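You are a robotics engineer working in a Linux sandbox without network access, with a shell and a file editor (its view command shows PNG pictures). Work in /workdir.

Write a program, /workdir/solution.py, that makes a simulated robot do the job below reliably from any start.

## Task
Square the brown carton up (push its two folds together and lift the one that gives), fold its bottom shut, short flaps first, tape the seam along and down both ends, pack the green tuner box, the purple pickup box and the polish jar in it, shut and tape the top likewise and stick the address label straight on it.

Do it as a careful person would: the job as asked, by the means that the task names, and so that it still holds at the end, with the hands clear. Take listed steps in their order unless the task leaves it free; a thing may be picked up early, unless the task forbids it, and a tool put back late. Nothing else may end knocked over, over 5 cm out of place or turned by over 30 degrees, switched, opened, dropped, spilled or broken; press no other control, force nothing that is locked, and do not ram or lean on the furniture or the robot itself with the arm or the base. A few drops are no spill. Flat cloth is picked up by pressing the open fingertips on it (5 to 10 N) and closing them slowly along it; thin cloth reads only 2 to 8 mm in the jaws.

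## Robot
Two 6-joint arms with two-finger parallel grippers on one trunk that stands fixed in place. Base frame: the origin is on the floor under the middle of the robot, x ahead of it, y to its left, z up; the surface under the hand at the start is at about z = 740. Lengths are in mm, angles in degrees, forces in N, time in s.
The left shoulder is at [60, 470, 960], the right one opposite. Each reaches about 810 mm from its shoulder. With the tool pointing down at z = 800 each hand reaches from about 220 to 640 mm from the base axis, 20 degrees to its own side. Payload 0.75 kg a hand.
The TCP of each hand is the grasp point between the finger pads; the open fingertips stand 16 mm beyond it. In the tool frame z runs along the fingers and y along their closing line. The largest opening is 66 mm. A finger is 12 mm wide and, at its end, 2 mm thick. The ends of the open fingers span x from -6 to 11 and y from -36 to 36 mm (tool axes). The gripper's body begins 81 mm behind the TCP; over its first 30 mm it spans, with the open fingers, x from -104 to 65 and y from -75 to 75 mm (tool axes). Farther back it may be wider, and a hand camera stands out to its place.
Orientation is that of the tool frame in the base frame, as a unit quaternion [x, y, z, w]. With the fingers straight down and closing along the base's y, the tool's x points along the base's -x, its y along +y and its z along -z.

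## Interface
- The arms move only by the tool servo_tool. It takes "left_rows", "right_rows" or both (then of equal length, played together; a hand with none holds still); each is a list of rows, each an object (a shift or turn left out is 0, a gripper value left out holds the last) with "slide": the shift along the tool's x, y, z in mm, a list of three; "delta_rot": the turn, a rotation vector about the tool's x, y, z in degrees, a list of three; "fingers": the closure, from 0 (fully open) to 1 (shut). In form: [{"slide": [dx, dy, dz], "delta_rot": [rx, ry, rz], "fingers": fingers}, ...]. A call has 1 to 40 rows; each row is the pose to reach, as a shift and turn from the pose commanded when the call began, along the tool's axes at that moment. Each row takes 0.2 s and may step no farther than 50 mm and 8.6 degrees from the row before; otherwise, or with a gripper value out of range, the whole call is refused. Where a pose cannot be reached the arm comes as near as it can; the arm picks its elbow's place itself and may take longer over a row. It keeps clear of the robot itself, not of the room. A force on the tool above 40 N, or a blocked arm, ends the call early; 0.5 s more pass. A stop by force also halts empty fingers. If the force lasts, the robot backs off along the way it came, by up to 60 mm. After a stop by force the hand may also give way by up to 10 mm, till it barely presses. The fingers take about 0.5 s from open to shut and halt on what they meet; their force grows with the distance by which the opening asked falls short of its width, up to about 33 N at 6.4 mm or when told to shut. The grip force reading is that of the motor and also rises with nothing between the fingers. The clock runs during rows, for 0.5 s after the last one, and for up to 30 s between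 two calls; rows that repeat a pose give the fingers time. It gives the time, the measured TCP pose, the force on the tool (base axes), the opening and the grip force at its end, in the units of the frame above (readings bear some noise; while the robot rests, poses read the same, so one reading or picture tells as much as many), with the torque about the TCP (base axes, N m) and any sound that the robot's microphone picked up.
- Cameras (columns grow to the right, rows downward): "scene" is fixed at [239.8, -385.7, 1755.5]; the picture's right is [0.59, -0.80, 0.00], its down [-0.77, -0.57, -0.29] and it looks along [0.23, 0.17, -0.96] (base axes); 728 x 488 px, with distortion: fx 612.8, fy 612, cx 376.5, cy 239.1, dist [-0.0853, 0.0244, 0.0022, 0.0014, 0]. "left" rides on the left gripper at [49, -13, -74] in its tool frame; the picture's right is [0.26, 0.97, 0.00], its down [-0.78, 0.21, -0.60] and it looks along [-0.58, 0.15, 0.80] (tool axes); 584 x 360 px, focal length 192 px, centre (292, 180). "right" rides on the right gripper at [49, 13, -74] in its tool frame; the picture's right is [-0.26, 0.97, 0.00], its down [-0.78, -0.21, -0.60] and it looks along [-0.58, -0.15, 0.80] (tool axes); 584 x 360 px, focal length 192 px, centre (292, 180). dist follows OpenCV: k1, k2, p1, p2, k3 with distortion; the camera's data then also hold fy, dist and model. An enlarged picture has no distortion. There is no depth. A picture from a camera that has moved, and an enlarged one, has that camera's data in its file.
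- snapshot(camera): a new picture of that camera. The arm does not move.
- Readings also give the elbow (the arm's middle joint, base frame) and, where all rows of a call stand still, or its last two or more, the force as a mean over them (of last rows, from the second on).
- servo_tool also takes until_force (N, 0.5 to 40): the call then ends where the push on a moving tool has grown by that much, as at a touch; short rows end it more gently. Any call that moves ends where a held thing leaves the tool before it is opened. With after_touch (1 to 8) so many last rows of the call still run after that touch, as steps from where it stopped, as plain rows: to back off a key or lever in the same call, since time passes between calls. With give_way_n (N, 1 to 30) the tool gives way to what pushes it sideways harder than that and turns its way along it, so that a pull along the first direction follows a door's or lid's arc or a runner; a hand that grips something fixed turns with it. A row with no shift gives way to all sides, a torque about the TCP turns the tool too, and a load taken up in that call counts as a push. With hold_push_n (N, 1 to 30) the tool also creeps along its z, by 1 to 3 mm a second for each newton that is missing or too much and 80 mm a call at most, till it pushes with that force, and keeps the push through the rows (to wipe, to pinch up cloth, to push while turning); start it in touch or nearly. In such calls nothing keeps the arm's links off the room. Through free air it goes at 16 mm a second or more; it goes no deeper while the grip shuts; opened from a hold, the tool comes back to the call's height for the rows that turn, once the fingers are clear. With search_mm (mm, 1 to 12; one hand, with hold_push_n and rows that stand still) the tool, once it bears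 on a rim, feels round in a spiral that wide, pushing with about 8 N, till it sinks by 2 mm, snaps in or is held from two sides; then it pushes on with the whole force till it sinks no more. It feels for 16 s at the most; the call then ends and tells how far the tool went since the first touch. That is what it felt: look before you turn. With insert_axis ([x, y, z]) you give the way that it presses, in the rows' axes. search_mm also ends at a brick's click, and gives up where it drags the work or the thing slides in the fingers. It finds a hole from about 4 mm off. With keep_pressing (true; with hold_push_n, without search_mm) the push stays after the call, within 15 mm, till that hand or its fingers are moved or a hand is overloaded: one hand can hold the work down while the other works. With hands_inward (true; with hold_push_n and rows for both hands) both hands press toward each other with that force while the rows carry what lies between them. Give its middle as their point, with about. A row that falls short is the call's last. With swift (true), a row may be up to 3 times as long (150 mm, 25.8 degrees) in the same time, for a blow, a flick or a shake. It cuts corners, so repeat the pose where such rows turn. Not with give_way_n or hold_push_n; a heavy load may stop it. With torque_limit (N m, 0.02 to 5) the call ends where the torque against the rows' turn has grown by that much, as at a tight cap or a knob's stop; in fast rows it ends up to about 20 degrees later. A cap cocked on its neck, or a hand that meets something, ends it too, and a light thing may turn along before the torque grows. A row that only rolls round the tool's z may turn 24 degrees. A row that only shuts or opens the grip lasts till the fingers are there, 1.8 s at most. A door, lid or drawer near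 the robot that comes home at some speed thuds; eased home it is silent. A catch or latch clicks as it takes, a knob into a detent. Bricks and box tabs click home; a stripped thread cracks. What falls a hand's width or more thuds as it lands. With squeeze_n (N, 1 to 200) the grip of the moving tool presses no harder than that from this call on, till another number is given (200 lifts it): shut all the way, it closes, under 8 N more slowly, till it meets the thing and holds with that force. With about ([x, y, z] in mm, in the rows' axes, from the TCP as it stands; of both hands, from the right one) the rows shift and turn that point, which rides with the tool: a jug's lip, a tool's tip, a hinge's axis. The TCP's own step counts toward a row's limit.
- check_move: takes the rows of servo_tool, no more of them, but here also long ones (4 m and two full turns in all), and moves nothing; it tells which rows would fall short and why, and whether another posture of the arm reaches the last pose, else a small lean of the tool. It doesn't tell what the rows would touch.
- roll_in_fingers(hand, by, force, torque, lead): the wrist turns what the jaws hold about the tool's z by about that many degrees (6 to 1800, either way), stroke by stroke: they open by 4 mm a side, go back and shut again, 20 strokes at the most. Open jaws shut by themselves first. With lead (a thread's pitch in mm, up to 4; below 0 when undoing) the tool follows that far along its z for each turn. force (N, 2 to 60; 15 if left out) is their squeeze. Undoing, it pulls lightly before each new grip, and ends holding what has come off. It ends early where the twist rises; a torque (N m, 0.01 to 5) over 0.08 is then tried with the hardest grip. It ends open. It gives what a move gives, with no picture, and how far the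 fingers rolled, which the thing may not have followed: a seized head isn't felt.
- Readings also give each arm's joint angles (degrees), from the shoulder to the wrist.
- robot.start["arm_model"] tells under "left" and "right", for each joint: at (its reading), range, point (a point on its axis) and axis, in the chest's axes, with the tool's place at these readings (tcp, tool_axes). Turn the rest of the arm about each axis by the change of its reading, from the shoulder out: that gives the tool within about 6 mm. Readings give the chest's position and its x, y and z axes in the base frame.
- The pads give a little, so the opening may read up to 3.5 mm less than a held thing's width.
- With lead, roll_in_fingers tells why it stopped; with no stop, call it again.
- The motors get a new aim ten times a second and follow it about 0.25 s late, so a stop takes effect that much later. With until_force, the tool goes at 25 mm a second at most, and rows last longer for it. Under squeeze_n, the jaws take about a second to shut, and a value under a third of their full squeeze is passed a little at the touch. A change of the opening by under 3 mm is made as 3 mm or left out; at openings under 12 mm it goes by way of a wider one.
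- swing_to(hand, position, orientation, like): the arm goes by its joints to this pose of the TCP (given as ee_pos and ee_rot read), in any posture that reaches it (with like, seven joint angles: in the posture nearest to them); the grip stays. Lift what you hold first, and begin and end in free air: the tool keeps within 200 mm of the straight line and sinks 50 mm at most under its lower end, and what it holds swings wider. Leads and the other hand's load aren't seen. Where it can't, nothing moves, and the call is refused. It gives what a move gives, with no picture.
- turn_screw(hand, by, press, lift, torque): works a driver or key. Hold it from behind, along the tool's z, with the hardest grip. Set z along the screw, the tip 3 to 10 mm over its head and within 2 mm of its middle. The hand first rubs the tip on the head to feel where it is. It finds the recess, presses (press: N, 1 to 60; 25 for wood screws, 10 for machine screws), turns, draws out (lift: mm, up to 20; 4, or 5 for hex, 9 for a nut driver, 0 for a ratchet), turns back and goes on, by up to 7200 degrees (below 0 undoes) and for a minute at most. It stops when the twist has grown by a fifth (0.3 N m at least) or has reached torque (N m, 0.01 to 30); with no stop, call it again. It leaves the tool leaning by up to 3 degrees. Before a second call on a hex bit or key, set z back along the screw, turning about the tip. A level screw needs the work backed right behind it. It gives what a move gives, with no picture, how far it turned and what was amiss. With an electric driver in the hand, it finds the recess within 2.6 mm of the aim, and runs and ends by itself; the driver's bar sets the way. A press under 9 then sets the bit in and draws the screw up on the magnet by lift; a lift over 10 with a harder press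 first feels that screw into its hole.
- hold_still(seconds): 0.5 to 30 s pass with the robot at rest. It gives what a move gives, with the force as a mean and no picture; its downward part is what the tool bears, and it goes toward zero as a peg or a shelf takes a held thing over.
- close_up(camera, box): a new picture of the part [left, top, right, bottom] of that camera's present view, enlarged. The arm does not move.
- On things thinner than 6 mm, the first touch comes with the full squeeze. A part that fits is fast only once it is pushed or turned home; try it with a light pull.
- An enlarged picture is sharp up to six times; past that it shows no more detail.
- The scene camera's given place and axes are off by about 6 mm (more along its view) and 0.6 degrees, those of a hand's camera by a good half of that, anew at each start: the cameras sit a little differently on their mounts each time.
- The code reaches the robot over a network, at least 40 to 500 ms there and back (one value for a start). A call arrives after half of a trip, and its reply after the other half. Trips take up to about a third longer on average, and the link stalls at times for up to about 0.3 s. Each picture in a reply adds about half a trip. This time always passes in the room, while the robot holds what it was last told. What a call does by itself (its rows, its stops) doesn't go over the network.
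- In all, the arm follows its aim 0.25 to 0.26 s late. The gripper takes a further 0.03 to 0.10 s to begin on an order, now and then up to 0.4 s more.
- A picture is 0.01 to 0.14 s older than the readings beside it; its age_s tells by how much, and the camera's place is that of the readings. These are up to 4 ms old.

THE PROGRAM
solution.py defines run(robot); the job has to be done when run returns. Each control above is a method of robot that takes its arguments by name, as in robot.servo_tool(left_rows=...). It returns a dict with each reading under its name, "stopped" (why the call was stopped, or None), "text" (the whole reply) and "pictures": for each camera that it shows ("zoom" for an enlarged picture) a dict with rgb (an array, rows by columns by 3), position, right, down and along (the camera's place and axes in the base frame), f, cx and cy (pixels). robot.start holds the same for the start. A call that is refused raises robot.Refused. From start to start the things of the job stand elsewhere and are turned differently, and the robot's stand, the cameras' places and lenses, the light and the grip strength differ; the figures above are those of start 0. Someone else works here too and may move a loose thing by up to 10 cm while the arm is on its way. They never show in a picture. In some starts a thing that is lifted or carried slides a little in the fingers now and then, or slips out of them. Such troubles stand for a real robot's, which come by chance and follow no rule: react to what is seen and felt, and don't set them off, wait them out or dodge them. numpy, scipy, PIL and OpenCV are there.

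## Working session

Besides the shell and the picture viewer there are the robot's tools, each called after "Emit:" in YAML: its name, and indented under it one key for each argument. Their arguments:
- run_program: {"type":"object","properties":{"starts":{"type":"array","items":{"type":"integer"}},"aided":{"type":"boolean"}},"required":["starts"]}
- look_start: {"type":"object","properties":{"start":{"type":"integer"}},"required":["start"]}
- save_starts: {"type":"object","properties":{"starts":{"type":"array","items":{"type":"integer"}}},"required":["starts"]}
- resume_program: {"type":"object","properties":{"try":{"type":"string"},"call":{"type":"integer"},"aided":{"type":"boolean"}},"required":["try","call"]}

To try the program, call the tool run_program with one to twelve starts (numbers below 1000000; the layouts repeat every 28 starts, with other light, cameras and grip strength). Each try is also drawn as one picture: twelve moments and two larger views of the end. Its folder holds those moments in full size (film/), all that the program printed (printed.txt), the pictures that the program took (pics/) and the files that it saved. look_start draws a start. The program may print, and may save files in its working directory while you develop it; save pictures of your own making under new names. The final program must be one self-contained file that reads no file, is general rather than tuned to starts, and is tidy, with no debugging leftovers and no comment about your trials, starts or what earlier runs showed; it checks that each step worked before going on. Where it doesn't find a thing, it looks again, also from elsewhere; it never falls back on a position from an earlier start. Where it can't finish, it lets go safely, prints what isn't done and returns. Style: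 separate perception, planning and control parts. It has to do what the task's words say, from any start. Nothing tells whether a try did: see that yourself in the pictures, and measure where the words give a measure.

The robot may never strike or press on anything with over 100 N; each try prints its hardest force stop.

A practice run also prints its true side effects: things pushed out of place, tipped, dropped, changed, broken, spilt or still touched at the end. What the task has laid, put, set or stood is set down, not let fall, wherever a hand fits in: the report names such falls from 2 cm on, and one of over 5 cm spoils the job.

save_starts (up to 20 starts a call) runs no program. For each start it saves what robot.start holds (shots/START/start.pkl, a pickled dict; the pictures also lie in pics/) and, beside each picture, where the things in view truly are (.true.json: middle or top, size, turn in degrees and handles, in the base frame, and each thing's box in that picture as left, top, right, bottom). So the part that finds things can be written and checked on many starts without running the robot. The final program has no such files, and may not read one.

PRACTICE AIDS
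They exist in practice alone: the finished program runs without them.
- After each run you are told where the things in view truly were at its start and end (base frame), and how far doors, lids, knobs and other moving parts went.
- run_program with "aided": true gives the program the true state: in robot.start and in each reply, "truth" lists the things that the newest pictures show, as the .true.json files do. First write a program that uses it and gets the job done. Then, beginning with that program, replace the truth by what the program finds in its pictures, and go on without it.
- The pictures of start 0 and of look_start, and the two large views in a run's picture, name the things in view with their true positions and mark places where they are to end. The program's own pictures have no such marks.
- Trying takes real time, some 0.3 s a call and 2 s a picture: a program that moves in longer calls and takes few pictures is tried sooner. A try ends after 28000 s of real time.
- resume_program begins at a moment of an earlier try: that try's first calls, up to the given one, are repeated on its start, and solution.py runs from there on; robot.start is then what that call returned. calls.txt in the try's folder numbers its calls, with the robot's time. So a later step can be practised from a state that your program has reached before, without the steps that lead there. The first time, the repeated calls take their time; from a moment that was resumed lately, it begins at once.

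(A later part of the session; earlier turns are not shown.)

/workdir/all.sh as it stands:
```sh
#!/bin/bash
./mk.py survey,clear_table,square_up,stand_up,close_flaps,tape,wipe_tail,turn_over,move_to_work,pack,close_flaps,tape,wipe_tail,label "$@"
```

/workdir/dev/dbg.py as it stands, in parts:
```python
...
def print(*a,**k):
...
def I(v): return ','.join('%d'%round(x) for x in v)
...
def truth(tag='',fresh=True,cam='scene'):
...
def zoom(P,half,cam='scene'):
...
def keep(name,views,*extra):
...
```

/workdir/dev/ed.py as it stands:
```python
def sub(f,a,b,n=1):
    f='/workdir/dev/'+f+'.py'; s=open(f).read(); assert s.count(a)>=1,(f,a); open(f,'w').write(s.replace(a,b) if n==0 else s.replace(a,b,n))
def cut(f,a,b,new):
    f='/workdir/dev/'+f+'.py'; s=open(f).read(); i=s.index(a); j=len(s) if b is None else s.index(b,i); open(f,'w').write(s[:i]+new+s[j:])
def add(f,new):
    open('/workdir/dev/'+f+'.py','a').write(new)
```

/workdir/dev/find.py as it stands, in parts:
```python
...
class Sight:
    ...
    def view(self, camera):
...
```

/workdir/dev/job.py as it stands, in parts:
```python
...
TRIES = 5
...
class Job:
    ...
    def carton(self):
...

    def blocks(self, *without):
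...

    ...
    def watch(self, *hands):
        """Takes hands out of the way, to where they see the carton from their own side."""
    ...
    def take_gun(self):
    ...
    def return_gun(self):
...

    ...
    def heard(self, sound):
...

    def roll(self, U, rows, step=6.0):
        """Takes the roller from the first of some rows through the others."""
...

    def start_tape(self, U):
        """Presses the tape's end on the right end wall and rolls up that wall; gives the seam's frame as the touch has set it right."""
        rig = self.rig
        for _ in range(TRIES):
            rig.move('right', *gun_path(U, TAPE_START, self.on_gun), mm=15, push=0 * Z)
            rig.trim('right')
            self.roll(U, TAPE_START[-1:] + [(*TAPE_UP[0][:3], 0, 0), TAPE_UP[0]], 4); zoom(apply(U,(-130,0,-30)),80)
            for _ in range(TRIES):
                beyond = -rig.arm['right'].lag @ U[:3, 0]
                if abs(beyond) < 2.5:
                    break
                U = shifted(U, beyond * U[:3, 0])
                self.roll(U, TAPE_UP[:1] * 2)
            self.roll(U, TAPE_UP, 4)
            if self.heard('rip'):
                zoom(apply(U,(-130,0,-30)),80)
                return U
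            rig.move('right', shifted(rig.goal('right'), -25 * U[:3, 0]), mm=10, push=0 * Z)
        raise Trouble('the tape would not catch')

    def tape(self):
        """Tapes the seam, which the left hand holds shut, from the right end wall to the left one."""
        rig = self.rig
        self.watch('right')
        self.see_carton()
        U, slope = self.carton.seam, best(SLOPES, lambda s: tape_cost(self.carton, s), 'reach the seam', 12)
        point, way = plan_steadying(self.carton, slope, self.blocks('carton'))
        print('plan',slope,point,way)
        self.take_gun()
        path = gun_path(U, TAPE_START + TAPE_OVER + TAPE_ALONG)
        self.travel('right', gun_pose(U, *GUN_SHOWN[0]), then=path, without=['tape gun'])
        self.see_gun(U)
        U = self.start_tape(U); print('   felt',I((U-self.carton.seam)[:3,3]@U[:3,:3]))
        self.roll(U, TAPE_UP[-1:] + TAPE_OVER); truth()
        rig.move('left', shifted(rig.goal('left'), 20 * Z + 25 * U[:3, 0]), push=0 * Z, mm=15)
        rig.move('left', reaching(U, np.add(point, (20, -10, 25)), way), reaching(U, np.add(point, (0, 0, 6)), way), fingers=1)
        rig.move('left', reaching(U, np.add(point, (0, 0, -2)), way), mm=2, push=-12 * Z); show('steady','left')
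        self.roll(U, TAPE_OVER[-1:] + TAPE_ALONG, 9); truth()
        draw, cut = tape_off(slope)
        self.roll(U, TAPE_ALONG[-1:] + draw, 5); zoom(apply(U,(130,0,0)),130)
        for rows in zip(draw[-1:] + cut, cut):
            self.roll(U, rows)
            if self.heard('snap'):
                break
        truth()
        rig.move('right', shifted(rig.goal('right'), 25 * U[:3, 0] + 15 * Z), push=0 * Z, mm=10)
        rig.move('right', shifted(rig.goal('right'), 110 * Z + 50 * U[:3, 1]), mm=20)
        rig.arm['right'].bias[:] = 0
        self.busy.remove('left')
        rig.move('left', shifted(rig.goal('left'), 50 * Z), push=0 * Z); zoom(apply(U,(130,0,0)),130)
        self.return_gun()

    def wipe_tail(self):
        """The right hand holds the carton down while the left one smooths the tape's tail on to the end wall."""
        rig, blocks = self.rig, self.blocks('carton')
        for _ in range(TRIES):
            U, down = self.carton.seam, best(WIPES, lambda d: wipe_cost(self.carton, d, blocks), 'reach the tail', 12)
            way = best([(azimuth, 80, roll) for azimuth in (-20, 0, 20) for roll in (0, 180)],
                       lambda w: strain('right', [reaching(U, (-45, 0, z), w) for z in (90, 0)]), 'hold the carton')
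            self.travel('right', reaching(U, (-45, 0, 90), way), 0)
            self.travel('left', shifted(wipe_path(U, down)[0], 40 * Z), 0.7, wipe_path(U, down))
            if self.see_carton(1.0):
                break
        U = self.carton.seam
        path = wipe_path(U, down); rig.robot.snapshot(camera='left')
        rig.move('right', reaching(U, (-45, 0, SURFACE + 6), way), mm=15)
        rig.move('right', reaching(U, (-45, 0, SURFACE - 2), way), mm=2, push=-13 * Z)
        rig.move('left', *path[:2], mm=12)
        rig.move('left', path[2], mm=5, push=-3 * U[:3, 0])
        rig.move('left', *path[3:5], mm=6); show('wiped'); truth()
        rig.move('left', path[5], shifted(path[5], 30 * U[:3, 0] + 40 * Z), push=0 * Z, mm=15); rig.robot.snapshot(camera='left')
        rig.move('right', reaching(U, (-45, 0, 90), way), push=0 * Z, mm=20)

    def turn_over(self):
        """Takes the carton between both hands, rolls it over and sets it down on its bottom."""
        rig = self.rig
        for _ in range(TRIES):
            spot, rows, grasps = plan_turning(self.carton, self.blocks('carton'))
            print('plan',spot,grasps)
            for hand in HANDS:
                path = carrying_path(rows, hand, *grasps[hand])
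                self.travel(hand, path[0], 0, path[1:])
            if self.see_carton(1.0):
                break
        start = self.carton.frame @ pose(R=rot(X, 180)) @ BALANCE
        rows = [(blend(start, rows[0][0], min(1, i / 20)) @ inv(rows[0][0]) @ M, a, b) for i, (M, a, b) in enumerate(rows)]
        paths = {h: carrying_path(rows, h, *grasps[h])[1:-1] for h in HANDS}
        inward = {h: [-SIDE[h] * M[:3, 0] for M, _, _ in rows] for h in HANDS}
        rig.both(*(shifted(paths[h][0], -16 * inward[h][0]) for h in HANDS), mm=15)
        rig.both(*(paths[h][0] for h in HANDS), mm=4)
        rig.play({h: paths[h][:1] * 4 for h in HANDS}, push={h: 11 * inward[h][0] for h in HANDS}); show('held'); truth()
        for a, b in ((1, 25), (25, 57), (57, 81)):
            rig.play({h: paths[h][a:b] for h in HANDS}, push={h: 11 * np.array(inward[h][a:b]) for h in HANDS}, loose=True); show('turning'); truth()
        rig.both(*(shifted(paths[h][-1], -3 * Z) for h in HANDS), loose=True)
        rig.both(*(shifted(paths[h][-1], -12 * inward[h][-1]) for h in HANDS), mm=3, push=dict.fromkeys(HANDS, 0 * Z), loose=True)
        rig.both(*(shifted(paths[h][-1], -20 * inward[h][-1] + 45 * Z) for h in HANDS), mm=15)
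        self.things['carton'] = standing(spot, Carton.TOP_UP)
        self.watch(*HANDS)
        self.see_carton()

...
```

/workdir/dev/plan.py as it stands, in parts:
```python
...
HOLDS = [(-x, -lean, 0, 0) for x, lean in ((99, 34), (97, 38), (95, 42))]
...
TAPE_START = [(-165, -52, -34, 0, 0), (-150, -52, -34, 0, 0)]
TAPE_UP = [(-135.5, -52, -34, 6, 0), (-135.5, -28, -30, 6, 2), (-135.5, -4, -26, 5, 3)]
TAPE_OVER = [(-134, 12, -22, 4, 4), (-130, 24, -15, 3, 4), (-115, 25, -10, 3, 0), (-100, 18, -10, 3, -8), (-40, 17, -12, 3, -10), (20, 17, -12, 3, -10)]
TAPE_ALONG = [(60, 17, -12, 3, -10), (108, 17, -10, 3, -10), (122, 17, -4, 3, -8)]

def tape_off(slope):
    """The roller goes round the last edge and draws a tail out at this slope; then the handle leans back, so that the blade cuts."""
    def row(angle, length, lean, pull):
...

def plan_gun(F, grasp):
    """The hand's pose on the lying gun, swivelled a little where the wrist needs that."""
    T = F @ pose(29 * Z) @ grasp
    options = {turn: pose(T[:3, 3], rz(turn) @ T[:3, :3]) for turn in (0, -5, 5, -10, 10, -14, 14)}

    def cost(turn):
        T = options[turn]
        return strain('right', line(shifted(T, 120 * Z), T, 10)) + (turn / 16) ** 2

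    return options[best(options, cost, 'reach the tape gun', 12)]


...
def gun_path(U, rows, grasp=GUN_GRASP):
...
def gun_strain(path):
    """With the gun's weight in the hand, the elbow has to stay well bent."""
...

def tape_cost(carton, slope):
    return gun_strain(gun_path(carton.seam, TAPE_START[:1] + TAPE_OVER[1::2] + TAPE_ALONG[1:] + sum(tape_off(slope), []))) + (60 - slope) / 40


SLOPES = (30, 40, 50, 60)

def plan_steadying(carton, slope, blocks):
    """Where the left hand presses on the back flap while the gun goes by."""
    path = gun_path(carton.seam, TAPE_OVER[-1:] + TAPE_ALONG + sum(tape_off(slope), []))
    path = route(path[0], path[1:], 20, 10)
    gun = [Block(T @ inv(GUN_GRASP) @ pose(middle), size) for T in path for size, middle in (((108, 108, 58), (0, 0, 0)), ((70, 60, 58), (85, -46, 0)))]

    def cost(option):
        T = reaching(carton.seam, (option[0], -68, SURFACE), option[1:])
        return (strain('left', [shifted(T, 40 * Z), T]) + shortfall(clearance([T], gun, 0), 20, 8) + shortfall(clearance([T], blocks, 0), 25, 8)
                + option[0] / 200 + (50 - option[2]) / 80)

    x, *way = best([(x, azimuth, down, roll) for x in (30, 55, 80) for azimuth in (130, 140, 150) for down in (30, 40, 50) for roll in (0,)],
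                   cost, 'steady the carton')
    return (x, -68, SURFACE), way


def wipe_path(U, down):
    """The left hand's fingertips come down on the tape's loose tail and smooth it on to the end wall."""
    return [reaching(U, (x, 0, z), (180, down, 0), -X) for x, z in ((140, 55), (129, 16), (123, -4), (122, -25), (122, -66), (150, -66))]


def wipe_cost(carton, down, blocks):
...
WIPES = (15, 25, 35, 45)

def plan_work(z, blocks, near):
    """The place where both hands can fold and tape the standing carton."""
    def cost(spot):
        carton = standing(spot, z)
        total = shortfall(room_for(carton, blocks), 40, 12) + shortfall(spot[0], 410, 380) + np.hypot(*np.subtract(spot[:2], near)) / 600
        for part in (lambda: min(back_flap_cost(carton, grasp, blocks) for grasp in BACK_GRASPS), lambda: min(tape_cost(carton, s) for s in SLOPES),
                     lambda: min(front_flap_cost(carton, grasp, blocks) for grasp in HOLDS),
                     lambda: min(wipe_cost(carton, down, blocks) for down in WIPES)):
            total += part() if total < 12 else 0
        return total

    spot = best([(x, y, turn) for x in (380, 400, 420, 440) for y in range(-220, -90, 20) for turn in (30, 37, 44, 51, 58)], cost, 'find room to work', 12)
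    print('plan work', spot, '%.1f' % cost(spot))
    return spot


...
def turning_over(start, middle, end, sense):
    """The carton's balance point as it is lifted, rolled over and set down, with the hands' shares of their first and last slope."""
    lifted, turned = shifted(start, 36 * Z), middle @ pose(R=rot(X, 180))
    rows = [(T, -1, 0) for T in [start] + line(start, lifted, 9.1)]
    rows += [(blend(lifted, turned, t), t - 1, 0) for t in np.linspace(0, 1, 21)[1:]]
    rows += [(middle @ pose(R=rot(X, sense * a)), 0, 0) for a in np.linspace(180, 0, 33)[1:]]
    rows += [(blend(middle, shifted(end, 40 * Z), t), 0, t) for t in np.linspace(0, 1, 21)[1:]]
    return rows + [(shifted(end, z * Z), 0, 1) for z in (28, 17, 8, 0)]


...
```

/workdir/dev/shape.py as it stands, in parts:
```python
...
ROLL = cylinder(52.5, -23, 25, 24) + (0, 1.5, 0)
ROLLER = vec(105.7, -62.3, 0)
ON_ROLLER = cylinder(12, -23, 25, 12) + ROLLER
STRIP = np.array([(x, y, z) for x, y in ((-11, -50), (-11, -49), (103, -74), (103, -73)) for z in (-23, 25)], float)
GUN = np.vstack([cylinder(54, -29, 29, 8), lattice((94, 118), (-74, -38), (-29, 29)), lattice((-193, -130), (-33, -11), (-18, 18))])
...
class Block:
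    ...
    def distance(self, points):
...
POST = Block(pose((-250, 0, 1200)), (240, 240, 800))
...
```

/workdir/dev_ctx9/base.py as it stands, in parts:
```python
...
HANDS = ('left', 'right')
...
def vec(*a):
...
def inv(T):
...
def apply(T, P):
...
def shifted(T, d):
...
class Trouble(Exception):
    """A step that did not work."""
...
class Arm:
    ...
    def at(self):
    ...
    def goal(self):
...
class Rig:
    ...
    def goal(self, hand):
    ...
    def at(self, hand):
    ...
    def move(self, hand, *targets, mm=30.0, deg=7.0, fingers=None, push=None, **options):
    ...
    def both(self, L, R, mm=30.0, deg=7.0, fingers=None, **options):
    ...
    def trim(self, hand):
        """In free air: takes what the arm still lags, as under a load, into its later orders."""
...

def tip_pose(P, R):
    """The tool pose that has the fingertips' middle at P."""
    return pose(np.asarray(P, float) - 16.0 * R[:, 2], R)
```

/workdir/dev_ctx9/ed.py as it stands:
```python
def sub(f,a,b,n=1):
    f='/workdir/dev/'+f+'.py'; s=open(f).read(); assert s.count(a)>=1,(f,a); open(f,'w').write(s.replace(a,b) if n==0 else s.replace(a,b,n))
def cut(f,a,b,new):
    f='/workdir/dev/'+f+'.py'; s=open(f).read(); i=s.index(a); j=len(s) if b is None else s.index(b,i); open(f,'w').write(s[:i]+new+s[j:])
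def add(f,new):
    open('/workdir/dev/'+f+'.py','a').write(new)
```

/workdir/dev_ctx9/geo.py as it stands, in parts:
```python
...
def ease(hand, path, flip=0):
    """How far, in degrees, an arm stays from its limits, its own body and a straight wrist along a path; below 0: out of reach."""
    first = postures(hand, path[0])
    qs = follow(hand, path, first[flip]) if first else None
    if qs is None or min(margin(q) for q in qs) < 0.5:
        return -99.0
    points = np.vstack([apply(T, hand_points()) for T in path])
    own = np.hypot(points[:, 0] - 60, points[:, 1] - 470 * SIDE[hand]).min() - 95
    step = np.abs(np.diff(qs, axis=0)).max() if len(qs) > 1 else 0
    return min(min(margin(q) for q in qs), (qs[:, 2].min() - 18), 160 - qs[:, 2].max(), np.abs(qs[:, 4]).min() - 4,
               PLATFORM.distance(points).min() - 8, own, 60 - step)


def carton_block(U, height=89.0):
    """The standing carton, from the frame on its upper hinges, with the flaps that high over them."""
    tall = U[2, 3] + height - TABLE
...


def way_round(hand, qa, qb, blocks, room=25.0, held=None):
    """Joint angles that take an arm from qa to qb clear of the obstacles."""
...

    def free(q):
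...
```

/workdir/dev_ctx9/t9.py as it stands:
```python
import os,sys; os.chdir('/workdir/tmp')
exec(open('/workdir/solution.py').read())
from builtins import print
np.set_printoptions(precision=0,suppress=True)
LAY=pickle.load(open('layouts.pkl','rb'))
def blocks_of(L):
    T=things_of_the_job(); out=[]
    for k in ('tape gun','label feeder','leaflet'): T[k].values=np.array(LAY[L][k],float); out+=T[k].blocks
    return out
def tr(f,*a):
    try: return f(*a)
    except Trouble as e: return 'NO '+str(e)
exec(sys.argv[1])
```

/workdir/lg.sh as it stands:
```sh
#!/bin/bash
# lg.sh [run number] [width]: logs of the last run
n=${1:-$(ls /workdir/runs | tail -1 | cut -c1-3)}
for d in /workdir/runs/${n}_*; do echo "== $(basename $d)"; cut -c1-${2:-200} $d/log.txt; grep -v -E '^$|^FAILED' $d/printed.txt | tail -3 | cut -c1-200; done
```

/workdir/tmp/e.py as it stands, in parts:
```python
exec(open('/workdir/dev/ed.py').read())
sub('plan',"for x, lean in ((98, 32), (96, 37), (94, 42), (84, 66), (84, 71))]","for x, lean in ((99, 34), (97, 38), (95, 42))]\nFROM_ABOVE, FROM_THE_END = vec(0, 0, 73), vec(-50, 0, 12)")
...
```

View /workdir/tmp/m.jpg

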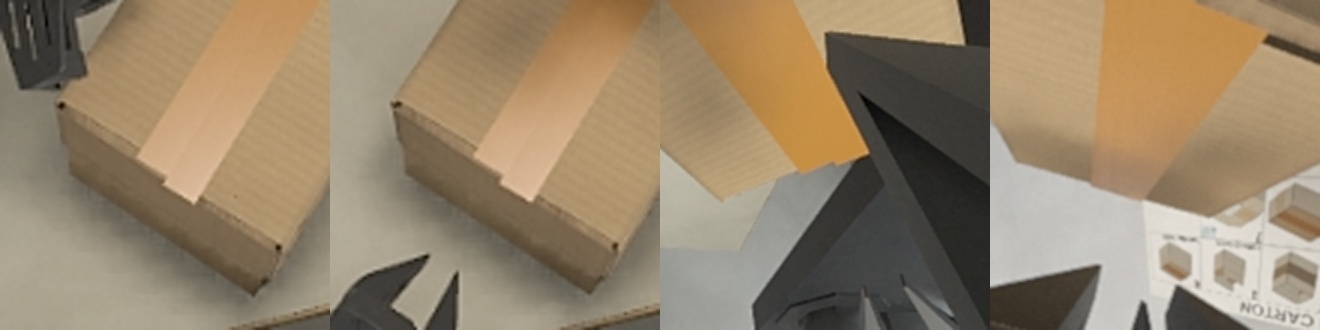

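```bash
cd /workdir; python3 dev/t9.py "
for z in (Carton.BOTTOM_UP,Carton.TOP_UP):
 for spot in ((420,-160,37),(440,-160,44),(420,-160,44),(420,-200,37),(400,-180,51),(420,-120,37),(440,-200,44),(420,-140,30)):
    c=standing(spot,z); U=c.seam; o=[]
    rows=[(20,17,-12),(60,17,10),(100,17,40),(124,17,55),(135,5,62),(135,-70,62),(137,-70,35)]
    p=gun_path(U,rows); p=route(p[0],p[1:],20,5); qs=follow('right',p,postures('right',p[0])[0]) if postures('right',p[0]) else None
    if qs is None: print(spot,None); continue
    P=np.vstack([apply(T,np.vstack([hand_points(22),apply(inv(GUN_GRASP),GUN)])) for T in p]); F=np.vstack([apply(links('right',q)[1],FOREARM) for q in qs])
    print(round(z),spot,I(qs.min(0)),'..',I(qs.max(0)),'ease',round(ease('right',p)),'plat',round(PLATFORM.distance(np.vstack([P,F])).min()),'post',round(POST.distance(np.vstack([P,F])).min()))
"
```

```text
876 (420, -160, 37) 32,-7,62,-75,34,-10 .. 90,43,102,16,85,54 ease 27 plat 88 post 158
876 (440, -160, 44) 28,-5,78,-79,35,-27 .. 90,34,98,29,77,54 ease 31 plat 88 post 155
876 (420, -160, 44) 29,-8,78,-78,35,-25 .. 93,34,101,28,79,55 ease 31 plat 88 post 135
876 (420, -200, 37) 26,-12,77,-76,34,-20 .. 90,35,106,24,83,57 ease 30 plat 88 post 158
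876 (400, -180, 51) 25,-14,97,-81,35,-40 .. 98,24,112,38,76,59 ease 31 plat 82 post 92
876 (420, -120, 37) 38,-3,40,-74,33,1 .. 90,52,98,8,87,50 ease 18 plat 88 post 158
876 (440, -200, 44) 22,-10,91,-81,35,-36 .. 90,27,106,35,76,57 ease 31 plat 88 post 155
(420, -140, 30) None
794 (420, -160, 37) 32,-4,69,-77,18,-23 .. 90,51,115,28,81,68 ease -3 plat 5 post 158
794 (440, -160, 44) 28,-2,84,-82,19,-44 .. 90,43,111,44,74,70 ease -3 plat 5 post 155
794 (420, -160, 44) 29,-4,84,-81,19,-43 .. 93,43,114,43,76,71 ease -3 plat 5 post 135
794 (420, -200, 37) 26,-9,83,-78,18,-38 .. 90,44,119,39,80,73 ease -3 plat 5 post 158
794 (400, -180, 51) 25,-11,102,-85,19,-58 .. 98,34,121,52,74,78 ease -3 plat 5 post 92
794 (420, -120, 37) 38,0,50,-75,18,-6 .. 90,59,110,14,84,63 ease -3 plat 5 post 158
794 (440, -200, 44) 22,-7,96,-84,19,-54 .. 90,37,116,50,73,75 ease -3 plat 5 post 155
794 (420, -140, 30) 39,-3,34,-73,17,18 .. 87,67,114,-6,90,62 ease 3 plat 12 post 180
```

```bash
cd /workdir; python3 - <<'E'
exec(open('/workdir/dev/ed.py').read())
sub('shape',"((-11, -50), (-11, -49), (103, -74), (103, -73))","((47, 23), (46, 22), (95, -70), (94, -71))")
sub('shape',"ROLLER = vec(105.7, -62.3, 0)","ROLLER = vec(105.0, -63.5, 0)")
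cut('plan','TAPE_ALONG = ','def plan_gun',"""TAPE_ALONG = [(50, 17, 5, 3, -10), (80, 17, 28, 3, -9), (108, 17, 50, 2, -8)]
TAPE_DOWN = [(123.5, 17.5, 58, 1, -6), (129.5, 16, 60, -2, -6), (134, 12, 61, -4, -5), (135.5, 5, 62, -6, -3), (135.5, -35, 61, -6, -3),
             (135.5, -60, 56, -6, -3)]
TAPE_CUT = [(135.5, -63, 48, -6, -3), (136.5, -65, 42, -6, -3), (139, -66, 36, -6, -3), (141, -66, 30, -7, -3)]


""")
cut('plan','def tape_cost','def plan_steadying','''def tape_cost(carton):
    return gun_strain(gun_path(carton.seam, TAPE_START[:1] + TAPE_OVER[1::2] + TAPE_ALONG + TAPE_DOWN[3:] + TAPE_CUT[-1:]))


''')
sub('plan',"def plan_steadying(carton, slope, blocks):","def plan_steadying(carton, blocks):")
sub('plan',"TAPE_OVER[-1:] + TAPE_ALONG + sum(tape_off(slope), []))","TAPE_OVER[-1:] + TAPE_ALONG + TAPE_DOWN[3::2] + TAPE_CUT[-1:])")
cut('plan','def wipe_path','def plan_work','')
sub('plan',"lambda: min(tape_cost(carton, s) for s in SLOPES),","lambda: tape_cost(carton),")
sub('plan',"""for grasp in HOLDS),
                     lambda: min(wipe_cost(carton, down, blocks) for down in WIPES)):""","for grasp in HOLDS)):")
cut('job','    def wipe_tail','    def turn_over','')
cut('job',"        U, slope = self.carton.seam","        self.take_gun()","""        U = self.carton.seam
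        point, way = plan_steadying(self.carton, self.blocks('carton'))
        print('plan',point,way)
""")
cut('job',"        self.roll(U, TAPE_OVER[-1:] + TAPE_ALONG, 9)","        self.return_gun()","""        self.roll(U, TAPE_OVER[-1:] + TAPE_ALONG, 7); truth()
        self.roll(U, TAPE_ALONG[-1:] + TAPE_DOWN[:4], 4)
        self.roll(U, TAPE_DOWN[3:], 4); zoom(apply(U,(130,0,0)),130)
        for rows in zip(TAPE_DOWN[-1:] + TAPE_CUT, TAPE_CUT):
            self.roll(U, rows)
            if self.heard('snap'):
                break
        truth()
        rig.move('right', shifted(rig.goal('right'), 25 * U[:3, 0] + 10 * Z), push=0 * Z, mm=8)
        rig.move('right', shifted(rig.goal('right'), 130 * Z + 30 * U[:3, 1]), mm=20)
        rig.arm['right'].bias[:] = 0
        self.busy.remove('left')
        rig.move('left', shifted(rig.goal('left'), 50 * Z), push=0 * Z)
""")
sub('job',"        self.return_gun()\n","        self.return_gun()\n        self.watch(*HANDS); zoom(apply(U,(125,0,-20)),90,'left'); zoom(apply(U,(-125,0,-20)),90,'right'); zoom(U[:3,3],130); keep('tape',[self.sight.view(c) for c in HANDS+('scene',)],self.carton.values,self.carton.z)\n")
E
sed -i 's/,wipe_tail//g' all.sh; ./all.sh;  python3 dev/t9.py "
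for L in (4,18,19,12,20,9):
  B=blocks_of(L)
  for z in (Carton.BOTTOM_UP,Carton.TOP_UP):
    s=plan_work(z,B,(420,-150)); c=standing(s,z); print(L,z,s,round(tape_cost(c),1),tr(plan_steadying,c,B))
"; ./mk.py tape,turn_over,move_to_work,pack @65_32:close_flaps
```

```text
plan work (440, -140, 44) 0.9
4 876.5 (440, -140, 44) 0.0 ((30, -68, 5.75), [130, 40, 0])
plan work (440, -160, 44) 2.3
4 793.5 (440, -160, 44) 1.2 ((55, -68, 5.75), [130, 40, 0])
plan work (400, -220, 30) 1.9
18 876.5 (400, -220, 30) 0.4 ((80, -68, 5.75), [140, 30, 0])
plan work (400, -120, 51) 6.1
18 793.5 (400, -120, 51) 1.1 ((30, -68, 5.75), [130, 40, 0])
plan work (400, -180, 44) 1.2
19 876.5 (400, -180, 44) 0.1 ((30, -68, 5.75), [130, 40, 0])
plan work (440, -160, 44) 3.6
19 793.5 (440, -160, 44) 1.2 ((55, -68, 5.75), [130, 40, 0])
plan work (420, -140, 44) 0.9
12 876.5 (420, -140, 44) 0.0 ((30, -68, 5.75), [130, 40, 0])
plan work (440, -160, 44) 2.3
12 793.5 (440, -160, 44) 1.2 ((55, -68, 5.75), [130, 40, 0])
plan work (420, -140, 44) 0.9
20 876.5 (420, -140, 44) 0.0 ((30, -68, 5.75), [130, 40, 0])
plan work (440, -160, 44) 2.3
20 793.5 (440, -160, 44) 1.2 ((55, -68, 5.75), [130, 40, 0])
plan work (440, -140, 44) 0.9
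9 876.5 (440, -140, 44) 0.0 ((30, -68, 5.75), [130, 40, 0])
plan work (440, -160, 44) 2.3
9 793.5 (440, -160, 44) 1.2 ((55, -68, 5.75), [130, 40, 0])
resume /workdir/runs/065_start32 state n 218 first call 1 2.2 s servo_tool
```

Emit:
resume_program:
  try: "065_start32"
  call: 218
  aided: true

```text
start 32: the program ran to its end; ended at 612 s after 140 calls; force stops 1, the hardest at 40 N; side effects: pc pickup is still touched; picture: runs/068_start32/film.png
truly, at the start (base frame, mm): brown carton middle [445.0, -115.0, 742.0], turned -90.0 degrees; green tuner box middle [444.0, 108.0, 757.0], turned 102.0 degrees; brown carton inside top [400.0, -115.0, 828.0], turned -90.0 degrees; purple pickup box middle [332.0, 126.0, 759.0], turned 155.0 degrees; polish jar middle [353.0, 249.0, 761.0], turned -56.0 degrees; address label middle [516.0, 125.0, 815.0], turned -90.0 degrees; brown carton front bottom flap middle [351.0, -115.0, 742.0], turned to 0.0 degrees (shut 90.0, open 0.0); brown carton left bottom flap middle [355.0, -80.0, 749.0], turned to 0.0 degrees (shut 90.0, open 0.0); brown carton left wall middle [445.0, -80.0, 749.0], turned to 2.0 degrees (shut 90.0, open 0.0); brown carton back bottom flap middle [351.0, -285.0, 752.0], turned to 0.0 degrees (shut 90.0, open 0.0); brown carton back wall middle [445.0, -285.0, 752.0], turned to 178.0 degrees (shut 90.0, open 0.0); brown carton front top flap middle [539.0, -115.0, 742.0], turned to 0.0 degrees (shut 90.0, open 0.0); brown carton left top flap middle [535.0, -80.0, 749.0], turned to 0.0 degrees (shut 90.0, open 0.0); brown carton back top flap middle [539.0, -285.0, 752.0], turned to 0.0 degrees (shut 90.0, open 0.0); label feeder middle [576.0, 125.0, 777.0],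 turned -90.0 degrees; leaflet middle [784.0, -200.0, 873.0], turned -90.0 degrees
truly, at the end (base frame, mm): brown carton middle [500.0, -86.0, 792.0], turned -48.0 degrees; green tuner box middle [405.0, -112.0, 764.0], turned -49.0 degrees; brown carton inside top [436.0, -144.0, 748.0], turned -48.0 degrees; purple pickup box middle [4.0, -83.0, 852.0], turned -179.0 degrees; polish jar middle [475.0, -193.0, 768.0], turned 174.0 degrees; address label middle [516.0, 125.0, 815.0], turned -90.0 degrees; brown carton left top flap middle [357.0, -57.0, 882.0], turned to 1.5 degrees (shut 90.0, open 0.0); brown carton front top flap middle [497.0, -89.0, 886.0], turned to 5.0 degrees (shut 90.0, open 0.0); brown carton left wall middle [356.0, -57.0, 792.0], turned to 87.9 degrees (shut 90.0, open 0.0); label feeder middle [576.0, 125.0, 777.0], turned -90.0 degrees; brown carton back top flap middle [375.0, -208.0, 886.0], turned to -0.4 degrees (shut 90.0, open 0.0); brown carton left bottom flap middle [386.0, -88.0, 746.0], turned to 89.9 degrees (shut 90.0, open 0.0); brown carton back wall middle [376.0, -207.0, 792.0], turned to 92.1 degrees (shut 90.0, open 0.0); brown carton front bottom flap middle [468.0, -115.0, 742.0], turned to 90.1 degrees (shut 90.0, open 0.0)
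truly, parts that move: brown carton front bottom flap turns from 90 (shut) to 0 (open) degrees: 0 at the start, 0 to 90.3 on the way, 90.1 at the end; brown carton left bottom flap turns from 90 (shut) to 0 (open) degrees: 0 at the start, 0 to 90 on the way, 89.9 at the end; brown carton left wall turns from 90 (shut) to 0 (open) degrees: 2 at the start, 2 to 88 on the way, 87.9 at the end; brown carton back bottom flap turns from 90 (shut) to 0 (open) degrees: 0 at the start, 0 to 90.3 on the way, 90 at the end; brown carton back wall turns from 90 (shut) to 0 (open) degrees: 178 at the start, 92 to 178 on the way, 92.1 at the end; brown carton front top flap turns from 90 (shut) to 0 (open) degrees: 0 at the start, 0 to 6.6 on the way, 5 at the end; brown carton left top flap turns from 90 (shut) to 0 (open) degrees: 0 at the start, -1.3 to 1.5 on the way, 1.5 at the end; brown carton back top flap turns from 90 (shut) to 0 (open) degrees: 0 at the start, -1.3 to 0 on the way, -0.4 at the end
FAILED pack Refused('it found no way there; nothing moved')
```

```bash
cd /workdir; ./lg.sh 068 170 | tail -n +8 | grep -v "red tape"; python3 dev/mont.py runs/068_start32 3 460 zoom
```

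```text
   gunfit -3,-1,-1,0,0,-1 49 1.00; -2,-1,-1,0,-1,-1 49 1.00; -3,-1,0,0,0,-1 49 1.00;
  gun #235 -132,-1,-50 phi -34 lag -3,0,-1 F -20,-14,-5 w 22 
  gun #238 -133,0,-49 phi -34 lag -2,0,-2 F -21,-14,-5 w 22 
  gun #239 -129,-2,2 phi -27 lag -5,1,-5 F -6,-1,-12 w 22 rip
   felt 3,0,0
  gun #242 26,4,18 phi -13 lag -3,-4,0 F -5,-12,7 w 22 rip
     ~  C 357,-206,876 y-45.0 t90; wall 88; Blrfb 90,90,90,90; Tlrfb -1,-,3,-
[steady] #246 t=411 | L 447,-90,939 lag 2,0,-3 F 10,-11,20 w 0
  gun #247 112,3,13 phi 49 lag -1,-3,1 F -11,10,-2 w 22 rip
     ~  C 351,-201,876 y-45.0 t90; wall 87; Blrfb 90,90,90,90; Tlrfb -1,-,3,-
  gun #249 120,2,12 phi 63 lag 14,1,-5 F -13,11,-2 w 22 
  gun #250 109,-5,-24 phi 62 lag 13,5,-21 F 12,-11,7 w 26 rip
  gun #253 105,-6,-27 phi 55 lag 14,3,-22 F 12,-10,10 w 28 
  gun #254 101,-7,-27 phi 49 lag 15,3,-25 F 11,-9,10 w 28 
  gun #255 99,-10,-26 phi 44 lag 16,3,-28 F 10,-9,14 w 29 
  gun #256 96,-11,-23 phi 39 lag 18,3,-32 F 9,-9,16 w 30 
     ~  C 348,-204,876 y-45.0 t90; wall 87; Blrfb 90,90,90,90; Tlrfb -1,-,-,0
    259 heard: snap
     ~ tape done #279 t=464 cpu 3: C 348,-204,876 y-45.0 t90; wall 87; Blrfb 90,90,90,90; Tlrfb -1,-,-,-
plan (420, -130, 20) {'left': (20, 35, 180), 'right': (50, 20, 0)}
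   see #284 0.81 415,-154,44,86,90,89,90,89 err 3,-11,-1,-1
[held] #287 t=487 | L 329,-66,867 lag 0,1,-1 F -14,14,3 w 66 | R 505,-250,862 lag 2,1,-1 F 33,-5,-3 w 66
     ~  C 351,-207,876 y-43.0 t90; wall 87; Blrfb 90,90,90,90; Tlrfb -1,0,-,0
[turning] #289 t=492 | L 419,-8,954 lag 1,2,-1 F -8,16,3 w 66 | R 419,-255,942 lag 1,1,1 F 10,-11,-9 w 66
     ~  C 329,-123,916 y-87.0 t90; wall 87; Blrfb 90,90,90,90; Tlrfb -1,0,5,-
[turning] #291 t=499 | L 417,-8,947 lag 3,1,-4 F -9,16,3 w 66 | R 420,-254,953 lag 0,0,0 F 11,-10,-9 w 66
     ~  C 498,-120,981 y-91.0 t89; wall 87; Blrfb 89,89,90,90; Tlrfb -1,0,5,-
   !293 stopped in row 24 (left hand): the force on the tool passed its limit at 40 N (t
[turning] #293 t=505 | L 378,-16,832 lag 0,0,0 F 0,3,0 w 66 | R 465,-253,818 lag -2,6,-5 F 9,-1,-6 w 66
     ~  C 488,-100,792 y-71.0 t90; wall 87; Blrfb 89,89,90,90; Tlrfb 1,1,5,-
   see #304 0.94 411,-138,18,91,1,2,2,5 err 8,-12,-1,3
     ~ turn_over done #305 t=523 cpu 7: C 488,-100,792 y-71.0 t90; wall 87; Blrfb -,89,-,-; Tlrfb 1,1,5,0
plan work (440, -160, 44) 2.4
   see #310 0.94 411,-138,18,92,1,2,0,5 err 8,-12,-1,4
   see #318 0.96 442,-154,41,92,2,3,-1,5 err 9,-11,-1,5
     ~ move_to_work done #319 t=540 cpu 2: C 500,-86,792 y-48.0 t90; wall 87; Blrfb -,89,90,90; Tlrfb 1,0,5,0
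plan pack polis 0,0,26 9,49,-87 0.1
   see #330 0.97 441,-155,41,92,2,1,-2,4 err 9,-12,-1,5
[put] #334 t=568 | R 484,-207,757 lag 0,3,1 F -2,-3,4 w 66
   in 479,-199,748 [475.0, -193.0, 768.0]
plan pack green 0,0,26 -26,0,-97 0.1
   see #347 0.87 441,-155,41,93,3,0,-2,5 err 9,-12,-1,5
[put] #351 t=597 | R 407,-115,757 lag 0,0,0 F 0,-1,5 w 66
   in 410,-118,748 [405.0, -112.0, 764.0]
FAILED pack #356 Refused('it found no way there; nothing moved') _answer:53 < call:67 < g:2226 < swing:332 < travel:1596
     ~ end C 500,-86,792 y-48.0 t90; wall 87; Blrfb 89,-,90,-; Tlrfb 1,-,5,0
[end] #357 t=612 | L 408,121,1088 lag -2,-1,1 F 0,1,0 w 66 | R 19,-74,944 lag -30,-9,3 F -5,15,1 w 66
runs/068_start32 6
```

View /workdir/tmp/m.jpg

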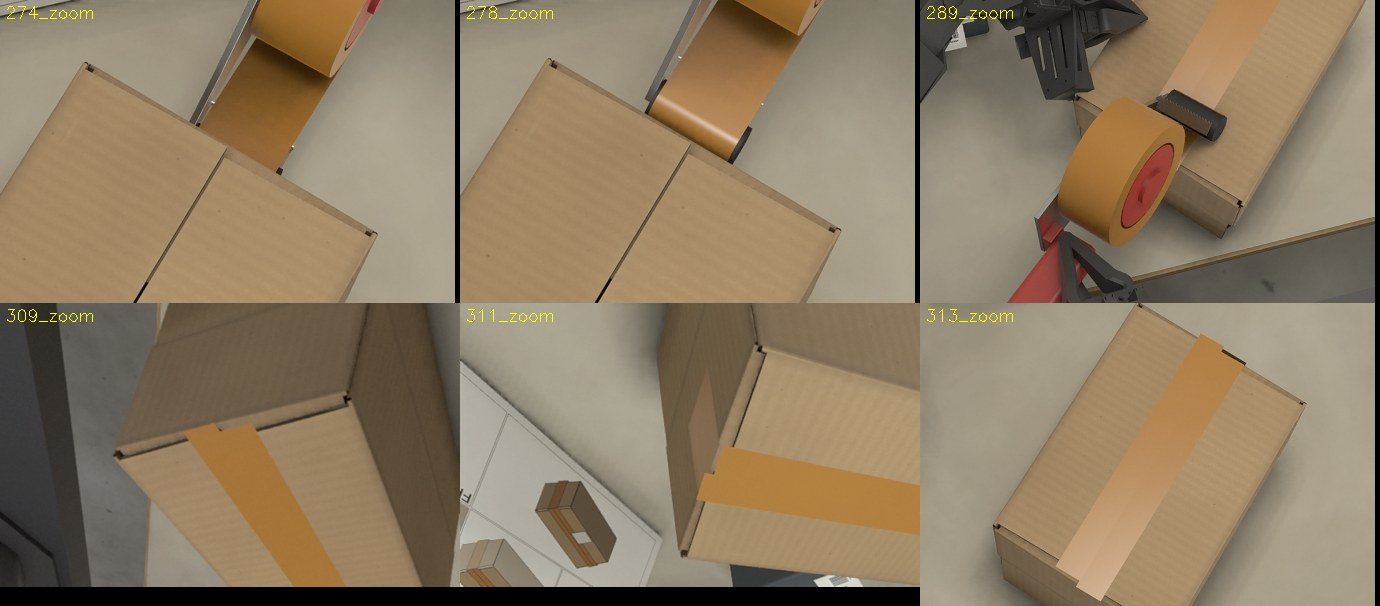

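```bash
cd /workdir; ls runs/068_start32/film | tr '\n' ' '; ls runs/068_start32/pics/*.png | xargs -n1 basename | tail -48 | tr '\n' ' ' | sed 's/.png//g'; cat runs/068_start32/notes.txt | cut -c1-250 | tail -8; sed -n '/^def plan_turning/,/^ON_FEEDER/p' dev/plan.py; sed -n 1,8p dev/plan.py
```

```text
00_363s.png 01_385s.png 02_395s.png 03_415s.png 04_426s.png 05_465s.png 06_482s.png 07_499s.png 08_523s.png 09_541s.png 10_560s.png 11_612s.png 273_scene 274_zoom 277_scene 278_zoom 280_scene 285_scene 288_scene 289_zoom 294_scene 308_left 309_zoom 310_right 311_zoom 312_scene 313_zoom 314_left 315_right 316_scene 317_scene 320_left 321_right 322_scene 326_scene 328_scene 330_scene 332_scene 340_left 341_right 342_scene 343_scene 346_left 347_right 348_scene 354_left 355_right 356_scene 357_scene 360_right 366_left 367_right 368_scene 374_right 377_right 383_left 384_right 385_scene 391_right 396_scene def plan_turning(carton, blocks):
    """The carton's way as it is turned over, and each hand's first slope, last slope and roll."""
    start = carton.frame @ pose(R=rot(X, 180)) @ BALANCE
    outline = apply(inv(BALANCE), edge_points(carton_solids(pose(), 90, [0] * 4, [90] * 4)))
    body = Block(inv(BALANCE) @ pose((0, 0, 41.5)), (247, 177, 190))

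    def hand_cost(rows, hand, grasp):
        path = carrying_path(rows, hand, *grasp)
        own = min(body.distance(apply(inv(rows[i][0]) @ path[k], BODY)).min() for i, k in ((0, 1), (-1, -2)))
        return (shortfall(max(ease(hand, path, flip) for flip in (0, 1)), 20, 3) + shortfall(own, 20, 8)
                + shortfall(clearance(path, blocks + [TOP]), 25, 8) + (grasp[0] + grasp[1]) / 200)

    def plan(spot, turn, sense):
        rows = turning_over(start, place(*spot[:2], turn + 90, 948), standing(spot, Carton.TOP_UP).frame @ BALANCE, sense)
        total, grasps = shortfall(min(b.distance(apply(M, outline)).min() for b in blocks for M, _, _ in rows[8::4]), 25, 8), {}
        for hand in HANDS if total < 8 else ():
            offered = sorted([(a, b, roll) for a in (20, 32, 50) for b in (20, 35, 50) for roll in (0, 180)], key=lambda g: hand_cost(rows[::8], hand, g))
            cost, grasps[hand] = min((hand_cost(rows, hand, g), g) for g in offered[:4])
            total += cost
        print('plan turn', spot, turn, sense, '%.1f' % total, grasps) if total < LOGGED else None
        return total, spot, rows, grasps

    spots = ((420, -130, 20), (420, -190, 25), (390, -180, 40), (390, -230, 25))
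    return best([plan(spot, turn, sense) for spot in spots for turn in (0, 20) for sense in (1, -1)], lambda p: p[0], 'turn the carton over', 12)[1:]


FLOOR = TABLE + 8.3
PACKING = {'polish jar': (-58, 0), 'green tuner box': (48, 0), 'purple pickup box': (48, ITEMS['green tuner box'][2])}


def wall_blocks(carton):
    """The open carton's walls, with their flaps upright."""
    return [Block(carton.frame @ F @ pose((0, 0, FLAP / 2)), (length, CARD, WALL + FLAP + 2)) for F, length in wall_frames(90)]


def packed_frame(carton, name, turn):
    x, height = PACKING[name]
    return place(*apply(carton.frame, (x, 0, 0))[:2], heading(carton.frame[:, 0]) + turn, FLOOR + height)


def packing_path(T):
    return [shifted(T, z * Z) for z in (225 - (T[2, 3] - FLOOR - 26), 110, 75, 40, 0)]


def packing_cost(hand, T, blocks):
    path = packing_path(T)
    return strain(hand, path) + shortfall(clearance(path[1:], blocks), 10, 2)


def packings(hand, carton, name, blocks):
    """The grasps by which a thing can be set in the carton: each with its cost and the thing's turn there."""
    out, known = [], {}
    for grasp, cost in grasps_of(name):
        if abs(grasp[2, 1]) < 0.01:
            turns = [t - heading(grasp[:3, 1]) for t in (90, 270)]
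            poses = [packed_frame(carton, name, t) @ grasp for t in turns]
            for T in poses:
                key = tuple(T.round(2).ravel() + 0.0)
                known[key] = known[key] if key in known else packing_cost(hand, T, blocks)
            out.append(min(((grasp, cost + known[tuple(T.round(2).ravel() + 0.0)], t) for T, t in zip(poses, turns)), key=lambda o: o[1]))
    return [option for option in out if option[1] < 6]


ON_FEEDER = pose((-60, 0, FEEDER[2]))
def grasps_of(name):
    """Tool poses on a thing that is to be packed, in its frame, each with what speaks against it."""
    jar = name == 'polish jar'
    return [(pose((along, 0, 26 + 0.3 * abs(lean)), rz(turn) @ ry(tilt) @ rot(X, lean) @ aim(-Z, Y)), abs(tilt) / 200 + abs(lean) / 40 + abs(along) / 150)
            for turn in range(0, 360, 20 if jar else 180) for tilt in (-30, -15, 0, 15, 30)
            for lean in ((0,) if jar else (-10, -5, 0, 5, 10)) for along in ((0,) if jar else (-28, 0, 28))]
```

```bash
cd /workdir; python3 dev/mont.py runs/068_start32 3 460 330_scene 332_scene 396_scene 374_right 391_right 385_scene
```

```text
runs/068_start32 6
```

View /workdir/tmp/m.jpg

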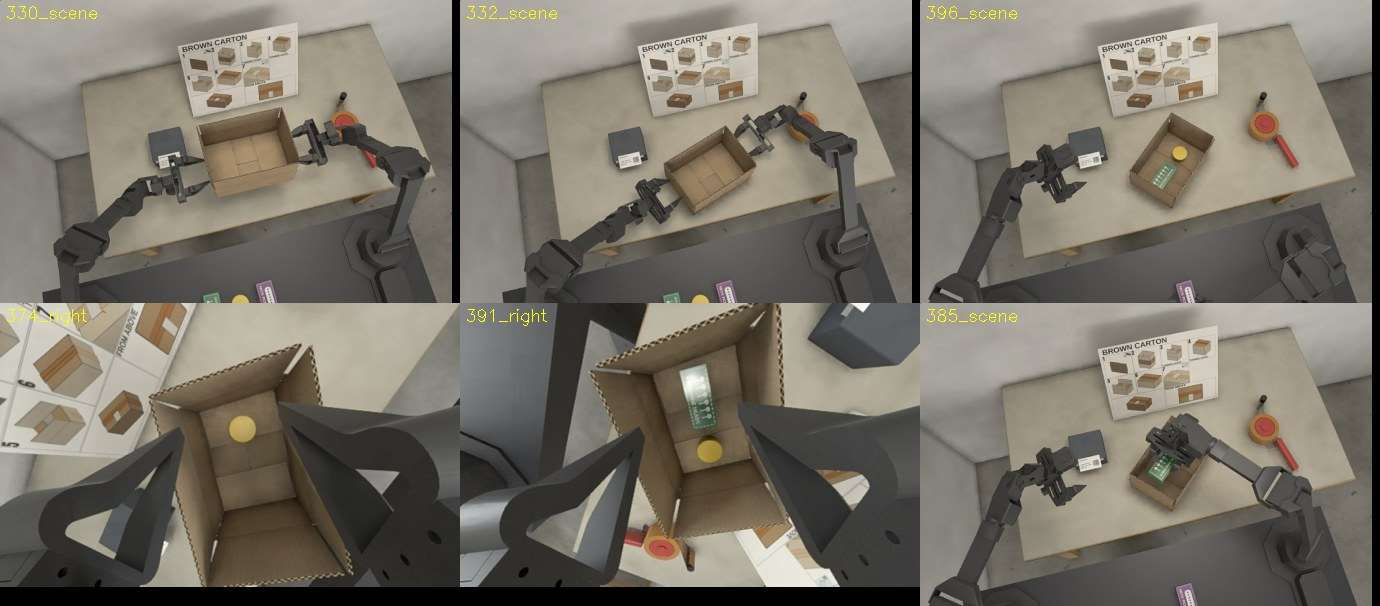

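```bash
cd /workdir; python3 dev/t9.py "
sts=[]
with open('/workdir/runs/068_start32/states.pkl','rb') as f:
    try:
        while True: sts.append(pickle.load(f))
    except EOFError: pass
st=sts[-1]; T=things_of_the_job(); c=Carton(*st['things']['carton']); n='purple pickup box'; t=T[n]; t.values,t.z=st['things'][n]; print(t.values)
ins=[standing_block(packed_frame(c,k,0),ITEMS[k]) for k in list(PACKING)[:2]]
opts=packings('right',c,n,wall_blocks(c)+ins)
r=sorted(opts,key=lambda g: pick_cost('right',t.frame@g[0],[])+g[1])
for g in r[:6]:
    A=above(t.frame@g[0]); P=apply(A,hand_points()); q=posture('right',A)
    print(I(apply(A,(0,0,16))),I(100*A[:3,2]),I(100*A[:3,0]),'%.2f'%(pick_cost('right',t.frame@g[0],[])+g[1]),'post',round(POST.distance(P).min()),I(P[POST.distance(P).argmin()]),I(q))
"; python3 dev/mont.py runs/068_start32 1 700 396_scene >/dev/null; python3 - <<'E'
import cv2
im=cv2.imread('/workdir/runs/068_start32/film.png'); cv2.imwrite('/workdir/tmp/m.jpg',cv2.resize(im[-420:],None,fx=0.9,fy=0.9,interpolation=cv2.INTER_AREA))
E
```

```text
[ 10. -82. 180.]
-9,-82,947 50,0,-87 87,0,50 1.19 post -45 -175,-60,1025 115,16,92,-27,85,-60
29,-82,947 -50,0,-87 -87,0,50 1.19 post 143 13,-104,1051 79,11,100,30,77,70
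0,-82,948 26,0,-97 97,0,26 1.23 post -9 -139,-60,1067 107,11,95,-15,78,-70
20,-82,948 -26,0,-97 -97,0,26 1.23 post 107 -23,-104,1044 88,8,100,16,73,83
10,-82,948 0,0,-100 100,0,0 1.26 post 36 -94,-60,1045 97,8,98,0,74,-83
10,-82,948 0,0,-100 -100,0,0 1.26 post 74 -56,-104,1030 97,8,98,0,74,97
```

View /workdir/tmp/m.jpg

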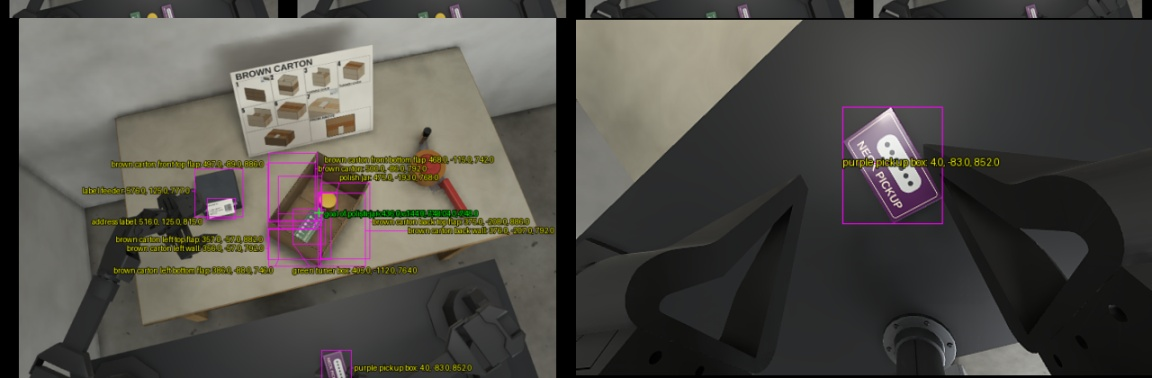

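```bash
cd /workdir; python3 - <<'E'
exec(open('/workdir/dev/ed.py').read())
sub('geo',"PLATFORM.distance(points).min() - 8, own,","PLATFORM.distance(points).min() - 8, POST.distance(points).min(), own,")
cut('geo','def carton_block','def way_round','')
cut('base','\n\ndef tip_pose',None,'')
cut('plan','TAPE_ALONG = ','TAPE_CUT',"""TAPE_ALONG = [(45, 17, 8, 3, -10), (70, 17, 32, 3, -9), (100, 17, 58, 2, -8)]
TAPE_DOWN = [(135.5, 6, 59, 0, -5), (135.5, -8, 61, -2, -4), (135.5, -14, 61, -5, -3), (135.5, -35, 61, -6, -3), (135.5, -60, 56, -6, -3)]
""")
sub('plan',"TAPE_DOWN[3:] + TAPE_CUT[-1:]","TAPE_DOWN[::2] + TAPE_CUT[-1:]")
sub('plan',"TAPE_DOWN[3::2] + TAPE_CUT[-1:]","TAPE_DOWN[::2] + TAPE_CUT[-1:]")
cut('job','    def start_tape','    def tape(self)','''    def roller(self, U):
        return apply(inv(U) @ self.rig.at('right') @ inv(self.on_gun), ROLLER)

    def feel_wall(self, U, row):
        """Presses the roller on an end wall; gives the seam's frame, set right by where that wall is met."""
        for _ in range(TRIES):
            off = self.roller(U)[0] - row[0]
            if abs(off) < 3:
                break
            U = shifted(U, off * U[:3, 0])
            self.roll(U, [row, row])
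        return U

    def start_tape(self, U):
        """Presses the tape's end on the right end wall and rolls up that wall; gives the seam's frame as it was felt."""
        rig = self.rig
        for _ in range(TRIES):
            rig.move('right', *gun_path(U, TAPE_START, self.on_gun), mm=15, push=0 * Z)
            rig.trim('right')
            self.roll(U, TAPE_START[-1:] + [(*TAPE_UP[0][:3], 0, 0), TAPE_UP[0]], 4)
            U = self.feel_wall(U, TAPE_UP[0])
            self.roll(U, TAPE_UP, 4)
            if self.heard('rip'):
                return U
            rig.move('right', shifted(rig.goal('right'), -25 * U[:3, 0]), mm=10, push=0 * Z)
        raise Trouble('the tape would not catch')

    def end_tape(self, U):
        """Rolls on till the roller sinks over the left end's edge, goes down that wall and cuts the tape."""
        x, *rest = TAPE_ALONG[-1]
        top = self.roller(U)[2]
        while self.roller(U)[2] > top - 5:
            top, x = max(top, self.roller(U)[2]), x + 5
            if x > 185:
                raise Trouble('the roller does not find the end of the carton')
            self.roll(U, [(x, *rest)] * 2)
        U = shifted(U, (self.roller(U)[0] - TAPE_DOWN[0][0]) * U[:3, 0]); print('   edge',I((U-self.carton.seam)[:3,3]@U[:3,:3]))
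        self.roll(U, [(TAPE_DOWN[0][0], *rest)] + TAPE_DOWN[:3], 4)
        U = self.feel_wall(U, TAPE_DOWN[2]); print('   wall',I((U-self.carton.seam)[:3,3]@U[:3,:3]))
        self.roll(U, TAPE_DOWN[2:], 4); zoom(apply(U,(130,0,0)),130)
        for rows in zip(TAPE_DOWN[-1:] + TAPE_CUT, TAPE_CUT):
            self.roll(U, rows)
            if self.heard('snap'):
                break

''')
cut('job',"        self.roll(U, TAPE_ALONG[-1:] + TAPE_DOWN[:4], 4)","        truth()\n        rig.move('right', shifted(rig.goal('right'), 25","        self.end_tape(U)\n")
sub('plan',"for z in (28, 17, 8, 0)]","for z in (28, 18, 10, 4)]")
sub('job',"((1, 25), (25, 57), (57, 81))","((1, 25), (25, 57), (57, 78), (78, 79), (79, 80), (80, 81))")
sub('job',"""        rig.both(*(shifted(paths[h][-1], -3 * Z) for h in HANDS), loose=True)
""","")
E
./mk.py tape,turn_over,move_to_work,pack,close_flaps,tape,label @65_32:close_flaps
```

```text
resume /workdir/runs/065_start32 state n 218 first call 1 2.2 s servo_tool
```

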